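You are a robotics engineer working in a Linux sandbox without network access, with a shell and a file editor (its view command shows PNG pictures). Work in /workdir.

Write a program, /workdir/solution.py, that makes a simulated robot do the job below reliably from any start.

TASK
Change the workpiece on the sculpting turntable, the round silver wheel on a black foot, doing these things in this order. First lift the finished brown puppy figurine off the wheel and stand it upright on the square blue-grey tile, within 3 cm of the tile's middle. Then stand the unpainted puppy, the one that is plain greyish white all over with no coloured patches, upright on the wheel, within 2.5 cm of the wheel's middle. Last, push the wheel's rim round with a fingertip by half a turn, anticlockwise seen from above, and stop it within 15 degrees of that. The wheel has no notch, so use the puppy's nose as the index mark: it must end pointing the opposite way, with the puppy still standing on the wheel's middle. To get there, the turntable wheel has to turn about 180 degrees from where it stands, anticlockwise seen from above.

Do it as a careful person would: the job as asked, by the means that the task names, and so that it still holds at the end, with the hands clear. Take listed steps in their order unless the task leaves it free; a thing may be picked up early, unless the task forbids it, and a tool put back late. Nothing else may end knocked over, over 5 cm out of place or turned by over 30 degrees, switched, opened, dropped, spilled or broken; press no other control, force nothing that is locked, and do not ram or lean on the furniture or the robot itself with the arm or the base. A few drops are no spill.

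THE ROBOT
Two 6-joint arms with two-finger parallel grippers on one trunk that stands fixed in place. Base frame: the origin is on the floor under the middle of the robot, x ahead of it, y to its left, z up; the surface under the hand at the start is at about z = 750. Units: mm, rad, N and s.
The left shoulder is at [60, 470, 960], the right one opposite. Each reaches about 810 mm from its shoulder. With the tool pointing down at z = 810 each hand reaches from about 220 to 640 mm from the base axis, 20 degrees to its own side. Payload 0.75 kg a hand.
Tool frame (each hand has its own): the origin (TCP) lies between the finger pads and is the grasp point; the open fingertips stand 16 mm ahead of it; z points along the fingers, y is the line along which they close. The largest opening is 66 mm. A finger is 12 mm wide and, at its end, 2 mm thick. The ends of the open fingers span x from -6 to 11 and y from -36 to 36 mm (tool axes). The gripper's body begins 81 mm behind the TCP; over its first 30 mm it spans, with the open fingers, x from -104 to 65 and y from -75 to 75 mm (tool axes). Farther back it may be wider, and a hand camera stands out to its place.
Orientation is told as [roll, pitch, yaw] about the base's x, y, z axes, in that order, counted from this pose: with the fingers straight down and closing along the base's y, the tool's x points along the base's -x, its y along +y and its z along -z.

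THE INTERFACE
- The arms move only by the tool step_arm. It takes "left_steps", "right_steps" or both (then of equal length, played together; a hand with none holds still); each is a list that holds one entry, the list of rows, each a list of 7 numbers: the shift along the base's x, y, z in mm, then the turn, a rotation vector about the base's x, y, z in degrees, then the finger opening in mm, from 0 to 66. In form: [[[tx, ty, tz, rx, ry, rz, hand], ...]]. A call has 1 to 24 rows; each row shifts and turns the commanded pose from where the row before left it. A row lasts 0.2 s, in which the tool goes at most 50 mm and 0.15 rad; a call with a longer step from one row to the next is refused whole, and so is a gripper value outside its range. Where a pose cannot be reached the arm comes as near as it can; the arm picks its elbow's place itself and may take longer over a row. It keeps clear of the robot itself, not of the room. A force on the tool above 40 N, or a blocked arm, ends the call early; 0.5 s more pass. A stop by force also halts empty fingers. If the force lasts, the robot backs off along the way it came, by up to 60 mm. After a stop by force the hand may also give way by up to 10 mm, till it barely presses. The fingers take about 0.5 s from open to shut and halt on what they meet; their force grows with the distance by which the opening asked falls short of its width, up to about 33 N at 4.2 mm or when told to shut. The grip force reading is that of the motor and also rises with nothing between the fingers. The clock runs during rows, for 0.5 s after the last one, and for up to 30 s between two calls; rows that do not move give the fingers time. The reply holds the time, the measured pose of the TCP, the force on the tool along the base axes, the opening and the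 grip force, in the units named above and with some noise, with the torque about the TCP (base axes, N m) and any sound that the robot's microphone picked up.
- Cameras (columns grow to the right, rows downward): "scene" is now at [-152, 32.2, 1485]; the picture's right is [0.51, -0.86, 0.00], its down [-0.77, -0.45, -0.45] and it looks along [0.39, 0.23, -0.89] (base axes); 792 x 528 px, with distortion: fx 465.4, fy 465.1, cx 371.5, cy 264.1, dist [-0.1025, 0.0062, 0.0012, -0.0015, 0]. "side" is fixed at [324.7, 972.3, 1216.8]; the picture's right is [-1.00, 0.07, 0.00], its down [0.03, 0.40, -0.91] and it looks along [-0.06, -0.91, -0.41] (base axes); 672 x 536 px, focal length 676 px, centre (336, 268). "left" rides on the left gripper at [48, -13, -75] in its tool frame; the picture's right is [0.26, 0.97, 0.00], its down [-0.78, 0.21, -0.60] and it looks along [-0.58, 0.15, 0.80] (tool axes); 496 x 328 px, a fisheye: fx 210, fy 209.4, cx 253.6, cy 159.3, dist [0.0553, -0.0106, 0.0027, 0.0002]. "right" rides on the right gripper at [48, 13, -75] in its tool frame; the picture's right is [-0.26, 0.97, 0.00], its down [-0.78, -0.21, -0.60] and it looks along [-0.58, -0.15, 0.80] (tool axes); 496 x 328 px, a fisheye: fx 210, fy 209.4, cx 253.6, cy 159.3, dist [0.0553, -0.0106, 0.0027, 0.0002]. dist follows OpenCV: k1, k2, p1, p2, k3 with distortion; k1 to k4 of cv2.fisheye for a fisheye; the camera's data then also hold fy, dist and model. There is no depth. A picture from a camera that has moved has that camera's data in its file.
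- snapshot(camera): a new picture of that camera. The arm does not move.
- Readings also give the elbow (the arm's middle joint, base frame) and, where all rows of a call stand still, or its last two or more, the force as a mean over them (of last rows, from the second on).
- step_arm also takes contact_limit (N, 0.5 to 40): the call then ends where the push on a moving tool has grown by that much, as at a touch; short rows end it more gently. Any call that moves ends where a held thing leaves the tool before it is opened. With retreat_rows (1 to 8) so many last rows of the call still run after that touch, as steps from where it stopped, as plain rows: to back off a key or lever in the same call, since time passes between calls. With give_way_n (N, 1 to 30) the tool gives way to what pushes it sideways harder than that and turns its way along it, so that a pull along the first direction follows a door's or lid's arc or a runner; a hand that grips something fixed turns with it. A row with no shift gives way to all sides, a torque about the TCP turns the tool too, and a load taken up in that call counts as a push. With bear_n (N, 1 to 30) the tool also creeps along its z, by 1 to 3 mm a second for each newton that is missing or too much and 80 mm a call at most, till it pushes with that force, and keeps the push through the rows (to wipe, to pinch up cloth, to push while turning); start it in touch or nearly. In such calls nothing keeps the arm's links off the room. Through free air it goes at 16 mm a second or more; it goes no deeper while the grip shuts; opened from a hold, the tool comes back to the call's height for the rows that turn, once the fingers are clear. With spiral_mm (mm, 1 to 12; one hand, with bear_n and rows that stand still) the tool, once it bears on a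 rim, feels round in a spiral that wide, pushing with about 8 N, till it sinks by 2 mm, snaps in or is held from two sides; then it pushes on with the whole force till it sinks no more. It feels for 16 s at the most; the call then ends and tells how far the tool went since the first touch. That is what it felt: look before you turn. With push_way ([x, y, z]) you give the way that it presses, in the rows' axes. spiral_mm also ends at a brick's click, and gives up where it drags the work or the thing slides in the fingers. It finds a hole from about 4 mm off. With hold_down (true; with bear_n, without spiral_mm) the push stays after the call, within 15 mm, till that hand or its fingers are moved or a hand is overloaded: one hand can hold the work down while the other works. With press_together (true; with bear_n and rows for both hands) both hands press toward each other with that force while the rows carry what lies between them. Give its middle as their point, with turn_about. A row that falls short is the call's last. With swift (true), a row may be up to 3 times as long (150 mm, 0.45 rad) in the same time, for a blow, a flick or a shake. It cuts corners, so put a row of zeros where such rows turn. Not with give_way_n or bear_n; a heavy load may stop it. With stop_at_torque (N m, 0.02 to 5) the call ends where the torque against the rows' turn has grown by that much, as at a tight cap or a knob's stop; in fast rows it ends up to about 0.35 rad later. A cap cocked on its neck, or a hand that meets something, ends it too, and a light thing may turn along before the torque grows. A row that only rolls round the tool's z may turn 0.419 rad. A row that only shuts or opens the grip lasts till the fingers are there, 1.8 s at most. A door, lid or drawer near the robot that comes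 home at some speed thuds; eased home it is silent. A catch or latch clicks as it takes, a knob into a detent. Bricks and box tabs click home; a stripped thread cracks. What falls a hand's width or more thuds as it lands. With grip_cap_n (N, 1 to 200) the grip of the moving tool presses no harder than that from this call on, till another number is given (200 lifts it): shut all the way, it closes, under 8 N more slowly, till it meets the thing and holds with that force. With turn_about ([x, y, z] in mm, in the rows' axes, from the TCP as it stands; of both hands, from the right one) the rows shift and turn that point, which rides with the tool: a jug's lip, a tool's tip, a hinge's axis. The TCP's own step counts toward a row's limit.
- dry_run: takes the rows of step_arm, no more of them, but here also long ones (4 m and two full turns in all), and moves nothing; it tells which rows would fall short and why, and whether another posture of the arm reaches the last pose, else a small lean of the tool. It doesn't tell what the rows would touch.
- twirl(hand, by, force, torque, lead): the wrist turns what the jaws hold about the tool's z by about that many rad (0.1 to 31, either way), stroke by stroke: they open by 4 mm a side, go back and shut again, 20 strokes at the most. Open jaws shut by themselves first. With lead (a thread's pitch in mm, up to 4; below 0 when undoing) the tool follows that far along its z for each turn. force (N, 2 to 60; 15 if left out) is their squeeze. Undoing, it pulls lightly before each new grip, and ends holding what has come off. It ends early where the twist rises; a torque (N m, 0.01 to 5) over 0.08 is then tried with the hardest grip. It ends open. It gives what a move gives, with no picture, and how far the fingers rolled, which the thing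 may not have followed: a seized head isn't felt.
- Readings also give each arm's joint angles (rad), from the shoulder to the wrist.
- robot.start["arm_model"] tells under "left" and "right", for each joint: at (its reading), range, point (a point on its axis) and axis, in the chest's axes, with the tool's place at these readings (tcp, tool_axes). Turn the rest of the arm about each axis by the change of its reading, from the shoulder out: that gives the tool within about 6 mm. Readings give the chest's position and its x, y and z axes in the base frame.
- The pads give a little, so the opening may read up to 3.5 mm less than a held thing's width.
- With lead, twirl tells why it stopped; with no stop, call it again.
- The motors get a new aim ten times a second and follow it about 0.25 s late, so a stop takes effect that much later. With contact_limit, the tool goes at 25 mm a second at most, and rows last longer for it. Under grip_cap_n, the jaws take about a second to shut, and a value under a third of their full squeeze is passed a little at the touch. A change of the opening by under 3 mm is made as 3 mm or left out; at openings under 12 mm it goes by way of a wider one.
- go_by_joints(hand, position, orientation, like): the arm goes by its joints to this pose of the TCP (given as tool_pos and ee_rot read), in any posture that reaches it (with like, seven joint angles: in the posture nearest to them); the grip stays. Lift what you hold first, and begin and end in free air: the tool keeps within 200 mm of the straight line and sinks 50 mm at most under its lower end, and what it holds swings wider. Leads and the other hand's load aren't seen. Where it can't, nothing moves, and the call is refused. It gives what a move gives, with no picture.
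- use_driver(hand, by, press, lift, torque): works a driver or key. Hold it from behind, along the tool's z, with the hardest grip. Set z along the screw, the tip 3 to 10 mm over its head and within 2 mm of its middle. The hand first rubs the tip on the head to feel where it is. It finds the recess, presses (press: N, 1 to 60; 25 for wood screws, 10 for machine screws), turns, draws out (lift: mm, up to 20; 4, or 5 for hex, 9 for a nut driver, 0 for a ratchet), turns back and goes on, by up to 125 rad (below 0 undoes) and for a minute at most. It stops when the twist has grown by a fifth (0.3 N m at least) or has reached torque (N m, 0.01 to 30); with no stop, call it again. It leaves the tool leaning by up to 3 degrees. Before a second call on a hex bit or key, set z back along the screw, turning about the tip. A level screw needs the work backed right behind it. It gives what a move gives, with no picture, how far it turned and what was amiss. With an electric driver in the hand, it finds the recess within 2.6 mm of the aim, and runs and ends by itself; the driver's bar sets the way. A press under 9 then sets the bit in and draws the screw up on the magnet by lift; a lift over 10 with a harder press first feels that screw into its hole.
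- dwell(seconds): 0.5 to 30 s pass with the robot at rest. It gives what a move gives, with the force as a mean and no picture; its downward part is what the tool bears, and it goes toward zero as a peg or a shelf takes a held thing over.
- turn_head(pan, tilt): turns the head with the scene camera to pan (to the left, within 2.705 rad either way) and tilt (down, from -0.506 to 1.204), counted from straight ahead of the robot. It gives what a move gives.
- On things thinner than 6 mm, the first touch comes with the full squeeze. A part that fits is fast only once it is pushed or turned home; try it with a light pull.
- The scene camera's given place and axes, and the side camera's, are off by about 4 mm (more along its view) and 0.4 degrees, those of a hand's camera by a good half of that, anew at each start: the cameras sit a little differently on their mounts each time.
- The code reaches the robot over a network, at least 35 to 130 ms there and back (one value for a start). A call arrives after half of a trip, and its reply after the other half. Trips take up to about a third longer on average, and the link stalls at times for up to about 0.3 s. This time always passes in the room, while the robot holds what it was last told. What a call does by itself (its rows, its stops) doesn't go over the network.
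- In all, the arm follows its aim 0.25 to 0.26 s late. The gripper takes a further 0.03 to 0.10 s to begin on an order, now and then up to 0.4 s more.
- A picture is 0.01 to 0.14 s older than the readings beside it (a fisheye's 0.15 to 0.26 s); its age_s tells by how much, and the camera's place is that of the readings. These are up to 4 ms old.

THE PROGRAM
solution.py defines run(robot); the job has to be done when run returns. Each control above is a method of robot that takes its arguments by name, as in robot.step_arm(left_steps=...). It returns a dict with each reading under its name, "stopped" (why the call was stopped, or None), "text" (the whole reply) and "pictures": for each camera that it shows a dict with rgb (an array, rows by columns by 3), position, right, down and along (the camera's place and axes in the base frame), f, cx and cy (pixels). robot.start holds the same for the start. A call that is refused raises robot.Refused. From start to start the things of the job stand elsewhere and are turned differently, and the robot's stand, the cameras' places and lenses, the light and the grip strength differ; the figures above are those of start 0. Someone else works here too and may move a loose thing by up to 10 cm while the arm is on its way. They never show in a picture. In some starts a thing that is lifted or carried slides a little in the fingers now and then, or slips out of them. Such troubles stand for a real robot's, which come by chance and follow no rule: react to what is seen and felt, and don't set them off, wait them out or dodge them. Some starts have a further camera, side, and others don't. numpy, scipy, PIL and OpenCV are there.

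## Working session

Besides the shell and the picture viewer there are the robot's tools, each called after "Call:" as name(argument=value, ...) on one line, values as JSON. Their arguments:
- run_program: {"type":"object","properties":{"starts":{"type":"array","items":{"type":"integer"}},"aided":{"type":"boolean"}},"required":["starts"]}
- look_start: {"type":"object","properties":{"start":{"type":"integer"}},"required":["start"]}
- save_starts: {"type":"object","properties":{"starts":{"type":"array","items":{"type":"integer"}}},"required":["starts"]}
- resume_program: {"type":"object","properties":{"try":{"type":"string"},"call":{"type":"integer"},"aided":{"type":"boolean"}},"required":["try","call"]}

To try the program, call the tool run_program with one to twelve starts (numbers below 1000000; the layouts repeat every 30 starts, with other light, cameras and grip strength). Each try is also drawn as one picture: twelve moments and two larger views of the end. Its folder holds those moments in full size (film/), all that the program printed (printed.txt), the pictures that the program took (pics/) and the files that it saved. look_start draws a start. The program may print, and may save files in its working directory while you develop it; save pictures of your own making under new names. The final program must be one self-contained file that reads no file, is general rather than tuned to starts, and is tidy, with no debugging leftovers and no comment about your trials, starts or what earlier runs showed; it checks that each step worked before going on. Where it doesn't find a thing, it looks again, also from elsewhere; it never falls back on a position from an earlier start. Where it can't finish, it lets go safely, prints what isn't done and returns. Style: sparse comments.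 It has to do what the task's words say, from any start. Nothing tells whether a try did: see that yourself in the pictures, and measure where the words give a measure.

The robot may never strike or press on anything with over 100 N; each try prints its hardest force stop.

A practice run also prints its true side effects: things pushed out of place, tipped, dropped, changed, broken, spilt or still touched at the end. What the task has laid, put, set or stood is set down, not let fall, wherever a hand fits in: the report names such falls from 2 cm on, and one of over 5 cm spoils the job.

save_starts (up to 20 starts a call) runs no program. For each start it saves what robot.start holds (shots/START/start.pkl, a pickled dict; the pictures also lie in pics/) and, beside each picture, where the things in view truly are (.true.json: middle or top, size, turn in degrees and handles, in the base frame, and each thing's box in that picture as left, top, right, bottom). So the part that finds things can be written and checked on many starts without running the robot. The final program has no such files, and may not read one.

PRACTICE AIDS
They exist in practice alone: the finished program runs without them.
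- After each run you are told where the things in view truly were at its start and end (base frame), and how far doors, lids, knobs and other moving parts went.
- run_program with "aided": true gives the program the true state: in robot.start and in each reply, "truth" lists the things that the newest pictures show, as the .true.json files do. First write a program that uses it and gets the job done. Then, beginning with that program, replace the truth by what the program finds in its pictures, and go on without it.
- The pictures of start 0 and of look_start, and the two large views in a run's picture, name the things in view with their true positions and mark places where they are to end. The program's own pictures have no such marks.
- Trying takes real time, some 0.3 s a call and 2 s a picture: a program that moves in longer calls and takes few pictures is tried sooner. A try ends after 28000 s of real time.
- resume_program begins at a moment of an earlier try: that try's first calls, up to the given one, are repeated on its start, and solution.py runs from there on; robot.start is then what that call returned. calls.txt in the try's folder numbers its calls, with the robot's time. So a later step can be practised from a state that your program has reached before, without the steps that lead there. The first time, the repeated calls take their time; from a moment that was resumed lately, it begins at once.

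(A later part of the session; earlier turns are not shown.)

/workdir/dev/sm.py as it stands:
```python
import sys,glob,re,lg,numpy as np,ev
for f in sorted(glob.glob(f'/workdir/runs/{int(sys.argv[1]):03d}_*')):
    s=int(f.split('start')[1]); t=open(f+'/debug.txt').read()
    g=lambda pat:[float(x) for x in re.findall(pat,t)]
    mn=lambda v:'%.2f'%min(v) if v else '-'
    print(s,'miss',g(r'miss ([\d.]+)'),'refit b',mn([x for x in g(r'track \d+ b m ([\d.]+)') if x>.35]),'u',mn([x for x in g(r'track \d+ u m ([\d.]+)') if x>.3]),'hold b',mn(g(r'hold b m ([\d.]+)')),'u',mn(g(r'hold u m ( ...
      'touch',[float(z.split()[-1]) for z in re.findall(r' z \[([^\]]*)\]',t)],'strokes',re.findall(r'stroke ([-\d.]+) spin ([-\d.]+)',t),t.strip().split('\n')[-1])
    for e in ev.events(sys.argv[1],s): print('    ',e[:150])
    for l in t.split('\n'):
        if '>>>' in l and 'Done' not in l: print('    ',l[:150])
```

Call:
run_program(starts=[34,44,45,46,47,61,65,69,78,103,129,138], aided=true)

```text
start 34: the program ran to its end; ended at 358 s after 223 calls; force stops 0; side effects: none; picture: runs/021_start34/film.png
truly, at the start (base frame, mm): brown puppy figurine middle [368.0, 0.0, 817.0], turned 90.0 degrees; grey work tile middle [343.0, 162.0, 753.0], turned 159.0 degrees; unpainted puppy figurine middle [295.0, -214.0, 776.0], turned -110.0 degrees; sculpting turntable top [370.0, 0.0, 791.0], turned 90.0 degrees; turntable wheel middle [370.0, 0.0, 786.0], turned to 0.0 degrees (shut 0.0, open 360.0); sculpting turntable middle [370.0, 0.0, 765.0], turned 90.0 degrees; clay pebble pot middle [569.0, -134.0, 775.0], turned 130.0 degrees; clay flower pot middle [575.0, -190.0, 775.0], turned 90.0 degrees; clay berry pot middle [563.0, -78.0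, 775.0], turned 170.0 degrees; checked drying tray middle [560.0, -90.0, 754.0], turned 90.0 degrees; pink paint dish middle [645.0, -285.0, 756.0], turned 90.0 degrees; yellow paint dish middle [645.0, -360.0, 756.0], turned 90.0 degrees; steel tool cup middle [470.0, 355.0, 795.0], turned 90.0 degrees; pink cloud mould middle [738.0, -72.0, 762.0], turned 90.0 degrees; dried clay plaque middle [750.0, -260.0, 754.0], turned 94.0 degrees
truly, at the end (base frame, mm): brown puppy figurine middle [344.0, 163.0, 782.0], turned 151.0 degrees; grey work tile middle [343.0, 162.0, 753.0], turned 159.0 degrees; unpainted puppy figurine middle [372.0, 0.0, 817.0], turned 42.0 degrees; sculpting turntable top [370.0, 0.0, 791.0], turned -92.0 degrees; turntable wheel middle [370.0, 0.0, 786.0], turned to 178.3 degrees (shut 0.0, open 360.0); steel tool cup middle [470.0, 355.0, 795.0], turned 90.0 degrees; patterned mug middle [470.0, 614.0, 797.0], turned 150.0 degrees; peach clay ball middle [562.0, 461.0, 765.0]; small wire coil middle [564.0, 458.0, 755.0], turned 90.0 degrees; yellow clay punch middle [572.0, 528.0, 763.0], turned 90.0 degrees; red clay punch middle [577.0, 516.0, 763.0], turned 90.0 degrees; small clear box middle [575.0, 522.0, 759.0], turned 125.0 degrees; crumpled tissue middle [582.0, 326.0, 760.0]; white clay disc middle [598.0, 383.0, 754.0]; short pink modelling tool middle [644.0, 462.0, 754.0], turned 96.0 degrees; long-nose pliers handle middle [624.0, 544.0, 755.0], turned to -0.0 degrees (shut 0.0, open 14.0)
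truly, parts that move: turntable wheel turns from 0 (shut) to 360 (open) degrees: 0 at the start, -1.1 to 178.5 on the way, 178.3 at the end; long-nose pliers handle turns from 0 (shut) to 14 (open) degrees: -0 at the start, -0 to -0 on the way, -0 at the end
[122] Looking again: the unpainted puppy is not where it was
[223] Done.

start 44: the program ran to its end; ended at 300 s after 188 calls; force stops 0; side effects: none; picture: runs/021_start44/film.png
truly, at the start (base frame, mm): brown puppy figurine middle [368.0, 50.0, 817.0], turned 90.0 degrees; grey work tile middle [268.0, 280.0, 753.0], turned -74.0 degrees; unpainted puppy figurine middle [393.0, -214.0, 776.0], turned -65.0 degrees; sculpting turntable top [370.0, 50.0, 791.0], turned 90.0 degrees; turntable wheel middle [370.0, 50.0, 786.0], turned to 0.0 degrees (shut 0.0, open 360.0); steel tool cup middle [470.0, 405.0, 795.0], turned 90.0 degrees; crumpled tissue middle [582.0, 376.0, 760.0]; sculpting turntable middle [370.0, 50.0, 765.0], turned 90.0 degrees; black saucepan middle [705.0, 179.0, 817.0], turned -36.0 degrees; white tile middle [638.0, 222.0, 755.0], turned 93.0 degrees; white clay disc middle [598.0, 433.0, 754.0]; clay pebble pot middle [569.0, -84.0, 775.0], turned 130.0 degrees; peach clay ball middle [562.0, 510.0, 765.0]; clay flower pot middle [575.0, -140.0, 775.0], turned 90.0 degrees; clay berry pot middle [563.0, -28.0, 775.0], turned 170.0 degrees; small wire coil middle [564.0, 508.0, 755.0], turned 90.0 degrees
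truly, at the end (base frame, mm): brown puppy figurine middle [267.0, 280.0, 782.0], turned -162.0 degrees; grey work tile middle [268.0, 280.0, 753.0], turned -74.0 degrees; unpainted puppy figurine middle [369.0, 49.0, 817.0], turned 45.0 degrees; sculpting turntable top [370.0, 50.0, 791.0], turned -85.0 degrees; turntable wheel middle [370.0, 50.0, 786.0], turned to 184.6 degrees (shut 0.0, open 360.0); steel tool cup middle [470.0, 405.0, 795.0], turned 90.0 degrees; peach clay ball middle [562.0, 510.0, 765.0]; crumpled tissue middle [582.0, 376.0, 760.0]; small wire coil middle [564.0, 508.0, 755.0], turned 90.0 degrees; patterned mug middle [470.0, 663.0, 797.0], turned 150.0 degrees; white clay disc middle [598.0, 433.0, 754.0]; short pink modelling tool middle [644.0, 512.0, 754.0], turned 96.0 degrees; long-nose pliers handle middle [624.0, 593.0, 755.0], turned to -0.0 degrees (shut 0.0, open 14.0); yellow paint dish middle [645.0, -310.0, 756.0], turned 90.0 degrees; white tile middle [638.0, 222.0, 755.0], turned 93.0 degrees; long-nose pliers middle [608.0, 630.0, 755.0], turned 2.0 degrees
truly, parts that move: turntable wheel turns from 0 (shut) to 360 (open) degrees: 0 at the start, 0 to 184.6 on the way, 184.6 at the end; long-nose pliers handle turns from 0 (shut) to 14 (open) degrees: -0 at the start, -0 to -0 on the way, -0 at the end
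[188] Done.

start 45: the program ran to its end; ended at 312 s after 197 calls; force stops 0; side effects: none; picture: runs/021_start45/film.png
truly, at the start (base frame, mm): brown puppy figurine middle [368.0, 50.0, 817.0], turned 90.0 degrees; grey work tile middle [427.0, 200.0, 753.0], turned 95.0 degrees; unpainted puppy figurine middle [368.0, -227.0, 776.0], turned -166.0 degrees; sculpting turntable top [370.0, 50.0, 791.0], turned 90.0 degrees; turntable wheel middle [370.0, 50.0, 786.0], turned to 0.0 degrees (shut 0.0, open 360.0); sculpting turntable middle [370.0, 50.0, 765.0], turned 90.0 degrees; clay pebble pot middle [569.0, -84.0, 775.0], turned 130.0 degrees; clay berry pot middle [563.0, -28.0, 775.0], turned 170.0 degrees; clay flower pot middle [575.0, -140.0, 775.0], turned 90.0 degrees; checked drying tray middle [560.0, -40.0, 754.0], turned 90.0 degrees
truly, at the end (base frame, mm): brown puppy figurine middle [424.0, 199.0, 782.0], turned 136.0 degrees; grey work tile middle [427.0, 200.0, 753.0], turned 95.0 degrees; unpainted puppy figurine middle [370.0, 49.0, 817.0], turned 62.0 degrees; sculpting turntable top [370.0, 50.0, 791.0], turned -87.0 degrees; turntable wheel middle [370.0, 50.0, 786.0], turned to 183.0 degrees (shut 0.0, open 360.0); steel tool cup middle [470.0, 405.0, 795.0], turned 90.0 degrees; peach clay ball middle [562.0, 510.0, 765.0]; patterned mug middle [470.0, 663.0, 797.0], turned 150.0 degrees; small wire coil middle [564.0, 508.0, 755.0], turned 90.0 degrees; crumpled tissue middle [582.0, 376.0, 760.0]; white clay disc middle [598.0, 433.0, 754.0]; short pink modelling tool middle [644.0, 512.0, 754.0], turned 96.0 degrees; long-nose pliers handle middle [624.0, 593.0, 755.0], turned to -0.0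 degrees (shut 0.0, open 14.0); yellow paint dish middle [645.0, -310.0, 756.0], turned 90.0 degrees; white tile middle [638.0, 222.0, 755.0], turned 93.0 degrees; clay flower pot middle [575.0, -140.0, 775.0], turned 90.0 degrees
truly, parts that move: turntable wheel turns from 0 (shut) to 360 (open) degrees: 0 at the start, 0 to 183 on the way, 183 at the end; long-nose pliers handle turns from 0 (shut) to 14 (open) degrees: -0 at the start, -0 to -0 on the way, -0 at the end
[24] Looking again: the brown puppy is not where it was
[197] Done.

start 46: the program ran to its end; ended at 317 s after 206 calls; force stops 0; side effects: none; picture: runs/021_start46/film.png
truly, at the start (base frame, mm): brown puppy figurine middle [368.0, 50.0, 817.0], turned 90.0 degrees; grey work tile middle [436.0, 223.0, 753.0], turned 118.0 degrees; unpainted puppy figurine middle [316.0, -155.0, 776.0], turned -144.0 degrees; sculpting turntable top [370.0, 50.0, 791.0], turned 90.0 degrees; turntable wheel middle [370.0, 50.0, 786.0], turned to 0.0 degrees (shut 0.0, open 360.0); sculpting turntable middle [370.0, 50.0, 765.0], turned 90.0 degrees; steel tool cup middle [470.0, 405.0, 795.0], turned 90.0 degrees; clay pebble pot middle [569.0, -84.0, 775.0], turned 130.0 degrees; clay berry pot middle [563.0, -28.0, 775.0], turned 170.0 degrees; black saucepan middle [705.0, 179.0, 817.0], turned -36.0 degrees; crumpled tissue middle [582.0, 376.0, 760.0]; clay flower pot middle [575.0, -140.0, 775.0], turned 90.0 degrees; checked drying tray middle [560.0, -40.0, 754.0], turned 90.0 degrees; white tile middle [638.0, 222.0, 755.0], turned 93.0 degrees
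truly, at the end (base frame, mm): brown puppy figurine middle [433.0, 225.0, 782.0], turned -165.0 degrees; grey work tile middle [436.0, 223.0, 753.0], turned 118.0 degrees; unpainted puppy figurine middle [372.0, 51.0, 817.0], turned 64.0 degrees; sculpting turntable top [370.0, 50.0, 791.0], turned -89.0 degrees; turntable wheel middle [370.0, 50.0, 786.0], turned to 181.5 degrees (shut 0.0, open 360.0); steel tool cup middle [470.0, 405.0, 795.0], turned 90.0 degrees; peach clay ball middle [562.0, 511.0, 765.0]; small wire coil middle [564.0, 508.0, 755.0], turned 90.0 degrees; patterned mug middle [470.0, 664.0, 797.0], turned 150.0 degrees; crumpled tissue middle [582.0, 376.0, 760.0]; white clay disc middle [598.0, 433.0, 754.0]; short pink modelling tool middle [644.0, 512.0, 754.0], turned 96.0 degrees; yellow paint dish middle [645.0, -310.0, 756.0], turned 90.0 degrees; long-nose pliers handle middle [624.0, 594.0, 755.0], turned to -0.0 degrees (shut 0.0, open 14.0); white tile middle [638.0, 222.0, 755.0], turned 93.0 degrees; sculpting turntable middle [370.0, 50.0, 765.0], turned 90.0 degrees
truly, parts that move: turntable wheel turns from 0 (shut) to 360 (open) degrees: 0 at the start, -1.6 to 181.5 on the way, 181.5 at the end; long-nose pliers handle turns from 0 (shut) to 14 (open) degrees: -0 at the start, -0 to -0 on the way, -0 at the end
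[206] Done.

start 47: the program ran to its end; ended at 273 s after 172 calls; force stops 0; side effects: none; picture: runs/021_start47/film.png
truly, at the start (base frame, mm): brown puppy figurine middle [368.0, 0.0, 817.0], turned 90.0 degrees; grey work tile middle [426.0, 169.0, 753.0], turned 105.0 degrees; unpainted puppy figurine middle [398.0, -232.0, 776.0], turned -119.0 degrees; sculpting turntable top [370.0, 0.0, 791.0], turned 90.0 degrees; turntable wheel middle [370.0, 0.0, 786.0], turned to 0.0 degrees (shut 0.0, open 360.0); sculpting turntable middle [370.0, 0.0, 765.0], turned 90.0 degrees; clay pebble pot middle [569.0, -134.0, 775.0], turned 130.0 degrees; clay berry pot middle [563.0, -78.0, 775.0], turned 170.0 degrees; clay flower pot middle [575.0, -190.0, 775.0], turned 90.0 degrees; checked drying tray middle [560.0, -90.0, 754.0], turned 90.0 degrees; steel tool cup middle [470.0, 355.0, 795.0], turned 90.0 degrees; black saucepan middle [705.0, 129.0, 817.0], turned -36.0 degrees; white tile middle [638.0, 172.0, 755.0], turned 93.0 degrees; pink paint dish middle [645.0, -285.0, 756.0], turned 90.0 degrees; crumpled tissue middle [582.0, 326.0, 760.0]
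truly, at the end (base frame, mm): brown puppy figurine middle [426.0, 166.0, 782.0], turned 135.0 degrees; grey work tile middle [426.0, 169.0, 753.0], turned 106.0 degrees; unpainted puppy figurine middle [370.0, 0.0, 817.0], turned 61.0 degrees; sculpting turntable top [370.0, 0.0, 791.0], turned -91.0 degrees; turntable wheel middle [370.0, 0.0, 786.0], turned to 179.5 degrees (shut 0.0, open 360.0); steel tool cup middle [470.0, 355.0, 795.0], turned 90.0 degrees; patterned mug middle [470.0, 613.0, 797.0], turned 150.0 degrees; peach clay ball middle [562.0, 460.0, 765.0]; small wire coil middle [564.0, 458.0, 755.0], turned 90.0 degrees; yellow clay punch middle [573.0, 528.0, 763.0], turned 90.0 degrees; red clay punch middle [578.0, 516.0, 763.0], turned 90.0 degrees; small clear box middle [575.0, 522.0, 759.0], turned 125.0 degrees; crumpled tissue middle [582.0, 326.0, 760.0]; white clay disc middle [598.0, 383.0, 754.0]; short pink modelling tool middle [644.0, 462.0, 754.0], turned 96.0 degrees; yellow paint dish middle [645.0, -360.0, 756.0], turned 90.0 degrees
truly, parts that move: turntable wheel turns from 0 (shut) to 360 (open) degrees: 0 at the start, -1.1 to 179.5 on the way, 179.5 at the end; long-nose pliers handle turns from 0 (shut) to 14 (open) degrees: -0 at the start, -0 to -0 on the way, -0 at the end
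[172] Done.

start 61: the program ran to its end; ended at 270 s after 172 calls; force stops 0; side effects: none; picture: runs/021_start61/film.png
truly, at the start (base frame, mm): brown puppy figurine middle [418.0, -50.0, 817.0], turned 90.0 degrees; grey work tile middle [381.0, 121.0, 753.0], turned -93.0 degrees; unpainted puppy figurine middle [298.0, -178.0, 776.0], turned 161.0 degrees; sculpting turntable top [420.0, -50.0, 791.0], turned 90.0 degrees; turntable wheel middle [420.0, -50.0, 786.0], turned to 0.0 degrees (shut 0.0, open 360.0); sculpting turntable middle [420.0, -50.0, 765.0], turned 90.0 degrees; steel tool cup middle [520.0, 305.0, 795.0], turned 90.0 degrees; clay pebble pot middle [619.0, -184.0, 775.0], turned 130.0 degrees; clay flower pot middle [625.0, -240.0, 775.0], turned 90.0 degrees; clay berry pot middle [613.0, -128.0, 775.0], turned 170.0 degrees; checked drying tray middle [610.0, -140.0, 754.0], turned 90.0 degrees; crumpled tissue middle [632.0, 276.0, 760.0]
truly, at the end (base frame, mm): brown puppy figurine middle [380.0, 121.0, 782.0], turned 60.0 degrees; grey work tile middle [381.0, 121.0, 753.0], turned -93.0 degrees; unpainted puppy figurine middle [419.0, -49.0, 817.0], turned 50.0 degrees; sculpting turntable top [420.0, -50.0, 791.0], turned -86.0 degrees; turntable wheel middle [420.0, -50.0, 786.0], turned to 184.3 degrees (shut 0.0, open 360.0); steel tool cup middle [520.0, 305.0, 795.0], turned 90.0 degrees; patterned mug middle [520.0, 564.0, 797.0], turned 150.0 degrees; peach clay ball middle [612.0, 411.0, 765.0]; small wire coil middle [614.0, 408.0, 755.0], turned 90.0 degrees; yellow clay punch middle [622.0, 478.0, 763.0], turned 90.0 degrees; red clay punch middle [627.0, 466.0, 763.0], turned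 90.0 degrees; small clear box middle [625.0, 472.0, 759.0], turned 125.0 degrees; clay flower pot middle [625.0, -240.0, 775.0], turned 90.0 degrees; white clay disc middle [648.0, 333.0, 754.0]; crumpled tissue middle [632.0, 276.0, 760.0]; long-nose pliers handle middle [674.0, 494.0, 755.0], turned to -0.0 degrees (shut 0.0, open 14.0)
truly, parts that move: turntable wheel turns from 0 (shut) to 360 (open) degrees: 0 at the start, -0.2 to 184.3 on the way, 184.3 at the end; long-nose pliers handle turns from 0 (shut) to 14 (open) degrees: -0 at the start, -0 to -0 on the way, -0 at the end
[172] Done.

start 65: the program ran to its end; ended at 293 s after 183 calls; force stops 0; side effects: none; picture: runs/021_start65/film.png
truly, at the start (base frame, mm): brown puppy figurine middle [368.0, -50.0, 817.0], turned 90.0 degrees; grey work tile middle [305.0, 129.0, 753.0], turned -158.0 degrees; unpainted puppy figurine middle [275.0, -274.0, 776.0], turned 16.0 degrees; sculpting turntable top [370.0, -50.0, 791.0], turned 90.0 degrees; turntable wheel middle [370.0, -50.0, 786.0], turned to 0.0 degrees (shut 0.0, open 360.0); sculpting turntable middle [370.0, -50.0, 765.0], turned 90.0 degrees; steel tool cup middle [470.0, 305.0, 795.0], turned 90.0 degrees; clay pebble pot middle [569.0, -184.0, 775.0], turned 130.0 degrees; clay flower pot middle [575.0, -240.0, 775.0], turned 90.0 degrees; clay berry pot middle [563.0, -128.0, 775.0], turned 170.0 degrees; checked drying tray middle [560.0, -140.0, 754.0], turned 90.0 degrees; crumpled tissue middle [582.0, 276.0, 760.0]; black saucepan middle [705.0, 79.0, 817.0], turned -36.0 degrees; white tile middle [638.0, 122.0, 755.0], turned 93.0 degrees; pink paint dish middle [645.0, -335.0, 756.0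], turned 90.0 degrees; white clay disc middle [598.0, 333.0, 754.0]
truly, at the end (base frame, mm): brown puppy figurine middle [304.0, 126.0, 782.0], turned 88.0 degrees; grey work tile middle [305.0, 129.0, 753.0], turned -158.0 degrees; unpainted puppy figurine middle [366.0, -41.0, 817.0], turned -121.0 degrees; sculpting turntable top [370.0, -50.0, 791.0], turned -92.0 degrees; turntable wheel middle [370.0, -50.0, 786.0], turned to 177.8 degrees (shut 0.0, open 360.0); steel tool cup middle [470.0, 305.0, 795.0], turned 90.0 degrees; patterned mug middle [470.0, 563.0, 797.0], turned 150.0 degrees; peach clay ball middle [562.0, 410.0, 765.0]; small wire coil middle [564.0, 408.0, 755.0], turned 90.0 degrees; small clear box middle [575.0, 472.0, 759.0], turned 125.0 degrees; white clay disc middle [598.0, 333.0, 754.0]; crumpled tissue middle [582.0, 276.0, 760.0]; clay flower pot middle [575.0, -240.0, 775.0], turned 90.0 degrees; long-nose pliers handle middle [624.0, 493.0, 755.0], turned to -0.0 degrees (shut 0.0, open 14.0); yellow paint dish middle [645.0, -410.0, 756.0], turned 90.0 degrees; short pink modelling tool middle [644.0, 412.0, 754.0], turned 96.0 degrees
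truly, parts that move: turntable wheel turns from 0 (shut) to 360 (open) degrees: 0 at the start, -0.6 to 177.8 on the way, 177.8 at the end; long-nose pliers handle turns from 0 (shut) to 14 (open) degrees: -0 at the start, -0 to -0 on the way, -0 at the end
[28] Looking again: the brown puppy is not where it was
[183] Done.

start 69: the program ran to its end; ended at 303 s after 187 calls; force stops 0; side effects: none; picture: runs/021_start69/film.png
truly, at the start (base frame, mm): brown puppy figurine middle [418.0, -50.0, 817.0], turned 90.0 degrees; grey work tile middle [360.0, 157.0, 753.0], turned 13.0 degrees; unpainted puppy figurine middle [311.0, -107.0, 776.0], turned -118.0 degrees; sculpting turntable top [420.0, -50.0, 791.0], turned 90.0 degrees; turntable wheel middle [420.0, -50.0, 786.0], turned to 0.0 degrees (shut 0.0, open 360.0); sculpting turntable middle [420.0, -50.0, 765.0], turned 90.0 degrees; clay pebble pot middle [619.0, -184.0, 775.0], turned 130.0 degrees; clay flower pot middle [625.0, -240.0, 775.0], turned 90.0 degrees; clay berry pot middle [613.0, -128.0, 775.0], turned 170.0 degrees; steel tool cup middle [520.0, 305.0, 795.0], turned 90.0 degrees; checked drying tray middle [610.0, -140.0, 754.0], turned 90.0 degrees; pink paint dish middle [695.0, -335.0, 756.0], turned 90.0 degrees; crumpled tissue middle [632.0, 276.0, 760.0]; white tile middle [688.0, 122.0, 755.0], turned 93.0 degrees; black saucepan middle [755.0, 79.0, 817.0], turned -36.0 degrees; yellow paint dish middle [695.0, -410.0, 756.0], turned 90.0 degrees
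truly, at the end (base frame, mm): brown puppy figurine middle [362.0, 152.0, 782.0], turned -166.0 degrees; grey work tile middle [360.0, 157.0, 753.0], turned 13.0 degrees; unpainted puppy figurine middle [422.0, -50.0, 817.0], turned 47.0 degrees; sculpting turntable top [420.0, -50.0, 791.0], turned -90.0 degrees; turntable wheel middle [420.0, -50.0, 786.0], turned to 180.1 degrees (shut 0.0, open 360.0); steel tool cup middle [520.0, 305.0, 795.0], turned 90.0 degrees; patterned mug middle [520.0, 563.0, 797.0], turned 150.0 degrees; peach clay ball middle [612.0, 410.0, 765.0]; small wire coil middle [614.0, 408.0, 755.0], turned 90.0 degrees; yellow clay punch middle [623.0, 478.0, 763.0], turned 90.0 degrees; red clay punch middle [628.0, 466.0, 763.0], turned 90.0 degrees; small clear box middle [625.0, 472.0, 759.0], turned 125.0 degrees; white clay disc middle [648.0, 333.0, 754.0]; clay flower pot middle [625.0, -240.0, 775.0], turned 90.0 degrees; crumpled tissue middle [632.0, 276.0, 760.0]; long-nose pliers handle middle [674.0, 493.0, 755.0], turned to -0.0 degrees (shut 0.0, open 14.0)
truly, parts that move: turntable wheel turns from 0 (shut) to 360 (open) degrees: 0 at the start, -0.7 to 180.1 on the way, 180.1 at the end; long-nose pliers handle turns from 0 (shut) to 14 (open) degrees: -0 at the start, -0 to -0 on the way, -0 at the end
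[187] Done.

start 78: the program ran to its end; ended at 375 s after 234 calls; force stops 0; side effects: none; picture: runs/021_start78/film.png
truly, at the start (base frame, mm): brown puppy figurine middle [418.0, 50.0, 817.0], turned 90.0 degrees; grey work tile middle [490.0, 244.0, 753.0], turned 58.0 degrees; unpainted puppy figurine middle [313.0, -114.0, 776.0], turned 44.0 degrees; sculpting turntable top [420.0, 50.0, 791.0], turned 90.0 degrees; turntable wheel middle [420.0, 50.0, 786.0], turned to 0.0 degrees (shut 0.0, open 360.0); sculpting turntable middle [420.0, 50.0, 765.0], turned 90.0 degrees; clay berry pot middle [613.0, -28.0, 775.0], turned 170.0 degrees; clay pebble pot middle [619.0, -84.0, 775.0], turned 130.0 degrees; checked drying tray middle [610.0, -40.0, 754.0], turned 90.0 degrees; steel tool cup middle [520.0, 405.0, 795.0], turned 90.0 degrees; clay flower pot middle [625.0, -140.0, 775.0], turned 90.0 degrees
truly, at the end (base frame, mm): brown puppy figurine middle [491.0, 244.0, 782.0], turned 136.0 degrees; grey work tile middle [490.0, 244.0, 753.0], turned 58.0 degrees; unpainted puppy figurine middle [421.0, 52.0, 817.0], turned 74.0 degrees; sculpting turntable top [420.0, 50.0, 791.0], turned -91.0 degrees; turntable wheel middle [420.0, 50.0, 786.0], turned to 179.5 degrees (shut 0.0, open 360.0); steel tool cup middle [520.0, 405.0, 795.0], turned 90.0 degrees; patterned mug middle [520.0, 664.0, 797.0], turned 150.0 degrees; peach clay ball middle [612.0, 511.0, 765.0]; small wire coil middle [614.0, 508.0, 755.0], turned 90.0 degrees; crumpled tissue middle [632.0, 376.0, 760.0]; white clay disc middle [648.0, 433.0, 754.0]; red clay punch middle [627.0, 566.0, 763.0], turned 90.0 degrees; small clear box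 middle [625.0, 572.0, 759.0], turned 125.0 degrees; short pink modelling tool middle [694.0, 512.0, 754.0], turned 96.0 degrees; long-nose pliers handle middle [674.0, 594.0, 755.0], turned to -0.0 degrees (shut 0.0, open 14.0); sculpting turntable middle [420.0, 50.0, 765.0], turned 90.0 degrees
truly, parts that move: turntable wheel turns from 0 (shut) to 360 (open) degrees: 0 at the start, -3.3 to 179.5 on the way, 179.5 at the end; long-nose pliers handle turns from 0 (shut) to 14 (open) degrees: -0 at the start, -0 to -0 on the way, -0 at the end
[234] Done.

start 103: the program ran to its end; ended at 272 s after 176 calls; force stops 0; side effects: none; picture: runs/021_start103/film.png
truly, at the start (base frame, mm): brown puppy figurine middle [368.0, -100.0, 817.0], turned 90.0 degrees; grey work tile middle [256.0, 58.0, 753.0], turned 101.0 degrees; unpainted puppy figurine middle [413.0, -302.0, 776.0], turned 8.0 degrees; sculpting turntable top [370.0, -100.0, 791.0], turned 90.0 degrees; turntable wheel middle [370.0, -100.0, 786.0], turned to 0.0 degrees (shut 0.0, open 360.0); sculpting turntable middle [370.0, -100.0, 765.0], turned 90.0 degrees; clay flower pot middle [575.0, -290.0, 775.0], turned 90.0 degrees; clay pebble pot middle [569.0, -234.0, 775.0], turned 130.0 degrees; clay berry pot middle [563.0, -178.0, 775.0], turned 170.0 degrees; checked drying tray middle [560.0, -190.0, 754.0], turned 90.0 degrees; steel tool cup middle [470.0, 255.0, 795.0], turned 90.0 degrees; pink paint dish middle [645.0, -385.0, 756.0], turned 90.0 degrees; yellow paint dish middle [645.0, -460.0, 756.0], turned 90.0 degrees
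truly, at the end (base frame, mm): brown puppy figurine middle [258.0, 58.0, 782.0], turned 120.0 degrees; grey work tile middle [256.0, 58.0, 753.0], turned 100.0 degrees; unpainted puppy figurine middle [370.0, -101.0, 817.0], turned -138.0 degrees; sculpting turntable top [370.0, -100.0, 791.0], turned -92.0 degrees; turntable wheel middle [370.0, -100.0, 786.0], turned to 177.7 degrees (shut 0.0, open 360.0); patterned mug middle [470.0, 513.0, 797.0], turned 150.0 degrees; steel tool cup middle [470.0, 255.0, 795.0], turned 90.0 degrees; peach clay ball middle [562.0, 360.0, 765.0]; yellow clay punch middle [573.0, 428.0, 763.0], turned 90.0 degrees; red clay punch middle [578.0, 416.0, 763.0], turned 90.0 degrees; small clear box middle [575.0, 422.0, 759.0], turned 125.0 degrees; small wire coil middle [564.0, 358.0, 755.0], turned 90.0 degrees; clay flower pot middle [575.0, -290.0, 775.0], turned 90.0 degrees; clear clay press plate middle [468.0, 675.0, 767.0], turned 98.0 degrees; clay pebble pot middle [569.0, -234.0, 775.0], turned 130.0 degrees; sealed white clay pack middle [582.0, 569.0, 757.0]
truly, parts that move: turntable wheel turns from 0 (shut) to 360 (open) degrees: 0 at the start, -1.9 to 177.7 on the way, 177.7 at the end; long-nose pliers handle turns from 0 (shut) to 14 (open) degrees: -0 at the start, -0 to -0 on the way, -0 at the end
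[176] Done.

start 129: the program ran to its end; ended at 307 s after 195 calls; force stops 0; side effects: none; picture: runs/021_start129/film.png
truly, at the start (base frame, mm): brown puppy figurine middle [418.0, -50.0, 817.0], turned 90.0 degrees; grey work tile middle [360.0, 157.0, 753.0], turned 13.0 degrees; unpainted puppy figurine middle [311.0, -107.0, 776.0], turned -118.0 degrees; sculpting turntable top [420.0, -50.0, 791.0], turned 90.0 degrees; turntable wheel middle [420.0, -50.0, 786.0], turned to 0.0 degrees (shut 0.0, open 360.0); sculpting turntable middle [420.0, -50.0, 765.0], turned 90.0 degrees; clay pebble pot middle [619.0, -184.0, 775.0], turned 130.0 degrees; clay berry pot middle [613.0, -128.0, 775.0], turned 170.0 degrees; clay flower pot middle [625.0, -240.0, 775.0], turned 90.0 degrees; checked drying tray middle [610.0, -140.0, 754.0], turned 90.0 degrees; steel tool cup middle [520.0, 305.0, 795.0], turned 90.0 degrees
truly, at the end (base frame, mm): brown puppy figurine middle [360.0, 155.0, 782.0], turned -163.0 degrees; grey work tile middle [360.0, 157.0, 753.0], turned 13.0 degrees; unpainted puppy figurine middle [422.0, -51.0, 817.0], turned 47.0 degrees; sculpting turntable top [420.0, -50.0, 791.0], turned -91.0 degrees; turntable wheel middle [420.0, -50.0, 786.0], turned to 179.2 degrees (shut 0.0, open 360.0); steel tool cup middle [520.0, 305.0, 795.0], turned 90.0 degrees; patterned mug middle [520.0, 563.0, 797.0], turned 150.0 degrees; peach clay ball middle [612.0, 410.0, 765.0]; small wire coil middle [614.0, 408.0, 755.0], turned 90.0 degrees; yellow clay punch middle [623.0, 478.0, 763.0], turned 90.0 degrees; small clear box middle [625.0, 472.0, 759.0], turned 125.0 degrees; white clay disc middle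 [648.0, 333.0, 754.0]; crumpled tissue middle [632.0, 276.0, 760.0]; clay flower pot middle [625.0, -240.0, 775.0], turned 90.0 degrees; long-nose pliers handle middle [674.0, 493.0, 755.0], turned to -0.0 degrees (shut 0.0, open 14.0); clear clay press plate middle [518.0, 725.0, 767.0], turned 98.0 degrees
truly, parts that move: turntable wheel turns from 0 (shut) to 360 (open) degrees: 0 at the start, -2.2 to 179.2 on the way, 179.2 at the end; long-nose pliers handle turns from 0 (shut) to 14 (open) degrees: -0 at the start, -0 to -0 on the way, -0 at the end
[195] Done.

start 138: the program ran to its end; ended at 302 s after 197 calls; force stops 0; side effects: none; picture: runs/021_start138/film.png
truly, at the start (base frame, mm): brown puppy figurine middle [418.0, 50.0, 817.0], turned 90.0 degrees; grey work tile middle [490.0, 244.0, 753.0], turned 58.0 degrees; unpainted puppy figurine middle [313.0, -114.0, 776.0], turned 44.0 degrees; sculpting turntable top [420.0, 50.0, 791.0], turned 90.0 degrees; turntable wheel middle [420.0, 50.0, 786.0], turned to 0.0 degrees (shut 0.0, open 360.0); sculpting turntable middle [420.0, 50.0, 765.0], turned 90.0 degrees; clay pebble pot middle [619.0, -84.0, 775.0], turned 130.0 degrees; clay berry pot middle [613.0, -28.0, 775.0], turned 170.0 degrees; clay flower pot middle [625.0, -140.0, 775.0], turned 90.0 degrees; checked drying tray middle [610.0, -40.0, 754.0], turned 90.0 degrees; steel tool cup middle [520.0, 405.0, 795.0], turned 90.0 degrees
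truly, at the end (base frame, mm): brown puppy figurine middle [489.0, 244.0, 782.0], turned 150.0 degrees; grey work tile middle [490.0, 244.0, 753.0], turned 58.0 degrees; unpainted puppy figurine middle [422.0, 51.0, 817.0], turned 84.0 degrees; sculpting turntable top [420.0, 49.0, 791.0], turned -89.0 degrees; turntable wheel middle [420.0, 49.0, 786.0], turned to 181.1 degrees (shut 0.0, open 360.0); steel tool cup middle [520.0, 405.0, 795.0], turned 90.0 degrees; patterned mug middle [520.0, 663.0, 797.0], turned 150.0 degrees; peach clay ball middle [612.0, 510.0, 765.0]; small wire coil middle [614.0, 508.0, 755.0], turned 90.0 degrees; crumpled tissue middle [632.0, 376.0, 760.0]; white clay disc middle [648.0, 433.0, 754.0]; red clay punch middle [628.0, 566.0, 763.0], turned 90.0 degrees; small clear box middle [625.0, 572.0, 759.0], turned 125.0 degrees; short pink modelling tool middle [694.0, 512.0, 754.0], turned 96.0 degrees; long-nose pliers handle middle [674.0, 593.0, 755.0], turned to -0.0 degrees (shut 0.0, open 14.0); sculpting turntable middle [420.0, 49.0, 765.0], turned 90.0 degrees
truly, parts that move: turntable wheel turns from 0 (shut) to 360 (open) degrees: 0 at the start, 0 to 181.1 on the way, 181.1 at the end; long-nose pliers handle turns from 0 (shut) to 14 (open) degrees: -0 at the start, -0 to -0 on the way, -0 at the end
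[197] Done.
```

```bash
cd /workdir/dev; python sm.py 21 | cut -c1-230; sed -n '/picked/,$p' ../runs/021_start65/debug.txt | tail -32 | cut -c1-200; grep -h examine ../runs/021*/debug.txt; grep -A12 "^\[2[0-9]\] cal" ../runs/021_start78/debug.txt | cut -c1-200
```

```text
103 miss [0.9] refit b 0.81 u 0.68 hold b 0.85 u 0.68 touch [0.9, -0.1, 1.7, 1.8, 1.7] strokes [('59.6', '60.2'), ('59.0', '120.0'), ('57.6', '177.7')] [176] cpu 23
     [7-8] brown puppy figurine [ 368. -100.  817.] 90.0 -> [350. -75. 817.] 89.0 tilt 0 hand 77 t=22.9
129 miss [0.9, 1.3] refit b 0.87 u 0.47 hold b 0.74 u 0.56 touch [0.8, 0.1, 2.0, 2.2, 2.1] strokes [('59.6', '58.2'), ('59.8', '119.4'), ('58.7', '179.2')] [195] cpu 24
138 miss [1.2, 1.0] refit b 0.86 u 0.52 hold b 0.82 u 0.63 touch [0.5, 7.6, 2.4, 2.4, 2.3] strokes [('60.4', '60.3'), ('61.2', '121.1'), ('61.6', '181.1')] [197] cpu 23
34 miss [1.0, 1.1] refit b 0.87 u 0.51 hold b 0.90 u 0.47 touch [0.2, -0.3, -1.0, 3.6, 3.1, 3.3] strokes [('58.0', '57.8'), ('59.2', '119.6'), ('55.8', '178.3')] [223] cpu 30
     [119-120] unpainted puppy figurine [369.   1. 817.] -136.0 -> [365. -29. 817.] -137.0 tilt 0 hand 88 t=196.8
     [122] >>> Looking again: the unpainted puppy is not where it was
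44 miss [1.2, 1.0] refit b 0.89 u 0.61 hold b 0.94 u 0.47 touch [-7.2, 12.0, 2.2, 2.2, 2.1] strokes [('60.4', '62.8'), ('61.5', '122.0'), ('65.6', '184.6')] [188] cpu 22
45 miss [1.6, 0.8] refit b 0.86 u 0.63 hold b 0.90 u 0.59 touch [0.6, 2.2, 2.0, 2.4, 2.4] strokes [('60.5', '62.8'), ('62.0', '124.4'), ('59.6', '183.0')] [197] cpu 26
     [6-7] brown puppy figurine [368.  50. 817.] 90.0 -> [368.  80. 817.] 89.0 tilt 0 hand 86 t=22.4
     [24] >>> Looking again: the brown puppy is not where it was
46 miss [3.8, 0.9] refit b 0.87 u 0.60 hold b 0.75 u 0.59 touch [-0.7, -1.2, 2.3, 2.0, 1.9] strokes [('61.1', '58.8'), ('62.0', '119.9'), ('60.8', '181.5')] [206] cpu 22
     [7-8] brown puppy figurine [368.  50. 817.] 90.0 -> [388.  21. 817.] 101.0 tilt 0 hand 99 t=22.4
47 miss [1.0, 0.8] refit b 0.87 u 0.63 hold b 0.89 u 0.65 touch [1.0, 0.4, 2.3, 2.5, 2.4] strokes [('60.3', '60.0'), ('60.8', '119.2'), ('60.3', '179.5')] [172] cpu 21
61 miss [0.9] refit b 0.83 u 0.64 hold b 0.74 u 0.76 touch [1.1, 0.0, 1.7, 1.8, 2.8] strokes [('60.9', '63.3'), ('60.7', '123.7'), ('61.2', '184.3')] [172] cpu 20
65 miss [0.7, 0.7] refit b 0.82 u 0.54 hold b 0.87 u 0.73 touch [2.2, 9.6, 2.1, 2.3, 2.1] strokes [('60.3', '59.8'), ('60.2', '118.5'), ('61.1', '177.8')] [183] cpu 25
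     [6-7] brown puppy figurine [368. -50. 817.] 90.0 -> [395. -63. 817.] 89.0 tilt 0 hand 105 t=21.8
     [135-136] unpainted puppy figurine [374. -59. 817.] 61.0 -> [380. -51. 817.] 121.0 tilt 0 hand 66 t=223.3
     [154-155] unpainted puppy figurine [380. -51. 817.] 121.0 -> [376. -42. 817.] 180.0 tilt 0 hand 71 t=251.9
     [173-174] unpainted puppy figurine [376. -42. 817.] 179.0 -> [366. -41. 817.] -121.0 tilt 0 hand 66 t=280.2
     [28] >>> Looking again: the brown puppy is not where it was
69 miss [1.0, 1.0] refit b 0.86 u 0.47 hold b 0.76 u 0.59 touch [0.6, -0.8, 1.9, 1.9, 2.2] strokes [('60.1', '59.7'), ('60.8', '120.5'), ('59.8', '180.1')] [187] cpu 22
78 miss [1.1, 0.6] refit b 0.87 u 0.47 hold b 0.87 u 0.56 touch [0.8, -0.8, 0.6, 2.3, 2.4, 2.2] strokes [('59.5', '61.3'), ('60.1', '120.2'), ('61.1', '179.5')] [234] cpu 32
     [129-130] unpainted puppy figurine [422.  53. 817.] -104.0 -> [434.  80. 817.] -106.0 tilt 0 hand 90 t=212.2
[89] track 8 u m 0.76 true [275.0, -274.0, 776.0] tilt 0 err [-2.7 -0.9 -0.4] dh 1.5 mytilt 0.0
[92] track 8 u m 0.84 true [275.0, -274.0, 776.0] tilt 0 err [-3.1 -1.  -0.4] dh 1.6 mytilt 0.0
[93] picked head [ 3.4 -0.4 -1.5] open 25.0 true [275.0, -274.0, 776.0] tilt 0 err [-3.1 -1.  -0.4] dh 1.6 mytilt 0.0 spin -0.0
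[96] hold u m 0.87 open 25.0 chg [-1.6 -0.4  0.4  0.2  5.3 -0.1] head [ 1.  -0.8 -1.1] true [287.0, -265.0, 859.0] tilt 1 err [-1.5 -1.1 -2.2] dh 0.5 mytilt 1.7
[99] hold u m 0.74 open 24.5 chg [ 0.6 -0.4 -0.6  2.4  3.5 -3. ] head [ 1.1 -0.7 -1.6] true [370.0, -45.0, 850.0] tilt 3 err [-1.7 -0.3 -0.7] dh 2.1 mytilt 4.8
[99] goal True wheel err [-2.  -0.3 -0.1] tile err [1. 3. 0.] spin -0.0 turned 0.0
[99] over [367.6 -48.5 826.4] yaw 57 lean 9
[102] hold u m 0.73 open 24.5 chg [ 0.1  0.1  0.3  0.1  1.  -0.2] head [ 1.1 -0.6 -1.3] true [370.0, -48.0, 840.0] tilt 2 err [-1.3  0.3 -1.3] dh 1.3 mytilt 0.6
[112] touch [-0.2  1.5] z [13.3 12.1 11.6 10.4 10.6 10.7 10.7 10.5 10.4  9.6] Fz [-2.5  1.2  1.6  1.3  0.8] spin -0.0
[117] set true [374.0, -59.0, 817.0] tilt 0 err [-6.   8.7 -0.5] dh -2.0 mytilt 0.0 spin -0.0
[121] survey m 0.90..0.90(20) cpu 21 wheel err [-1.   6.5  0. ] tile err [1. 3. 0.] spin -0.0 turned 0.0 
      b true [304.0, 126.0, 782.0] tilt 0 err [-0.6  4.1 -0.4] dh 0.4 mytilt 0.0 
      u true [374.0, -59.0, 817.0] tilt 0 err [ 0.   3.6 -0.4] dh 0.2 mytilt 0.0
[124] goal True wheel err [-2.1  0.2 -0.1] tile err [1. 3. 0.] spin -0.0 turned 0.0
[124] track 25 u m 0.73 true [374.0, -59.0, 817.0] tilt 0 err [-1.5 -0.2 -0.5] dh -0.7 mytilt 0.0
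[135] touch [ 0.2 -1.8] z [12.   9.5  6.8  5.5  2.9  2.2  2.2  2.1] Fz [5.1 6.1 5.2 6.9 9.7] spin -0.6
[138] stroke 60.3 spin 59.8 F [4.2, 7.0, 11.3]
[142] goal True wheel err [-2.1  0.3 -0.2] tile err [1. 3. 0.] spin 59.8 turned 59.4
[142] track 25 u m 0.74 true [380.0, -51.0, 817.0] tilt 0 err [-2.1  0.5 -0.6] dh 0.9 mytilt 0.0
[154] touch [ 0.1 -0.4] z [12.9 10.4  6.4  4.8  2.4  2.4  2.4  2.3] Fz [5.1 4.1 5.6 7.7 8.8] spin 59.1
[157] stroke 60.2 spin 118.5 F [2.7, 5.5, 11.1]
[161] goal True wheel err [-2.1  0.2 -0.1] tile err [1. 3. 0.] spin 118.5 turned 119.8
[161] track 25 u m 0.59 true [376.0, -42.0, 817.0] tilt 0 err [-2.7  0.3 -0.5] dh 1.1 mytilt 0.0
[173] touch [-0.3 -0.2] z [11.8 10.1  7.7  6.   2.7  2.3  2.3  2.1] Fz [ 4.7  2.6  6.8  6.2 10.2] spin 117.7
[176] stroke 61.1 spin 177.8 F [5.3, 8.2, 10.9]
[180] goal True wheel err [-2.   0.4 -0.1] tile err [1. 3. 0.] spin 177.8 turned 180.0
[180] track 25 u m 0.54 true [366.0, -41.0, 817.0] tilt 0 err [-2.6  0.4 -0.5] dh 2.2 mytilt 0.0
[183] survey m 0.90..0.90(20) cpu 25 wheel err [-1.   6.5  0. ] tile err [1. 3. 0.] spin 177.8 turned 177.5 
      b true [304.0, 126.0, 782.0] tilt 0 err [-0.6  4.1 -0.4] dh 0.5 mytilt 0.0 
      u true [366.0, -41.0, 817.0] tilt 0 err [-0.4  4.7 -0.4] dh 0.8 mytilt 0.0
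[183] >>> Done.
[183] cpu 25
[23] cal left 7 [ 0.6 -0.4  0.3 -0.7  0.2 -3.9] [ 47.2 -10.1 -75.9] miss 1.1 wheel err [-2.7 -1.5  0. ] tile err [-4. -6.  0.] spin 0.0 turned 0.0
[27] track 25 b m 0.91 true [418.0, 50.0, 817.0] tilt 0 err [-3.5 -1.1 -0.4] dh -0.6 mytilt 0.0
[27] plan left [414.   45.8 827.4] yaw -90 lean 10 54
[30] track 8 b m 0.87 true [418.0, 50.0, 817.0] tilt 0 err [-3.6 -1.3 -0.4] dh -0.6 mytilt 0.0
[33] track 8 b m 0.88 true [418.0, 50.0, 817.0] tilt 0 err [-3.4 -1.2 -0.4] dh -0.2 mytilt 0.0
[34] picked head [ 2.8  0.2 -1.5] open 24.5 true [416.0, 51.0, 817.0] tilt 4 err [-1.4 -2.2 -0.4] dh 4.8 mytilt 0.0 spin -2.4
[37] hold b m 0.95 open 24.3 chg [-0.2 -0.2 -3.   5.  -0.4  5.4] head [ 2.7  0.7 -4.6] true [417.0, 49.0, 860.0] tilt 3 err [-3.2 -1.3 -0.6] dh -1.2 mytilt 3.3
[40] hold b m 0.87 open 24.3 chg [ 0.9  0.3 -1.7 -1.2 -2.  -1.1] head [ 3.8  0.8 -6.4] true [489.0, 242.0, 851.0] tilt 1 err [-3.  -1.1  1.6] dh 0.5 mytilt 2.1
[40] goal True wheel err [-2.7 -1.5  0. ] tile err [-4. -2.  0.] spin -2.4 turned 0.0
[40] over [488.9 238.3 787.1] yaw -40 lean 8
[45] hold b m 0.91 open 24.3 chg [-0.2 -0.2  1.   0.6  2.1  0.5] head [ 3.3  0.6 -5.4] true [489.0, 243.0, 799.0] tilt 3 err [-2.7 -1.5  0.9] dh -0.3 mytilt 2.7
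[58] touch [-2.4  0.4] z [9.1 8.6 8.5 8.1 7.7 7.4 5.6 4.  2.3 0.9 0.9 0.9 0.8] Fz [ 2.7  6.4  5.6  9.3 12.3] spin -2.4
[63] set true [491.0, 244.0, 782.0] tilt 0 err [-5.  -2.  -0.4] dh -1.0 mytilt 0.0 spin -2.4
```

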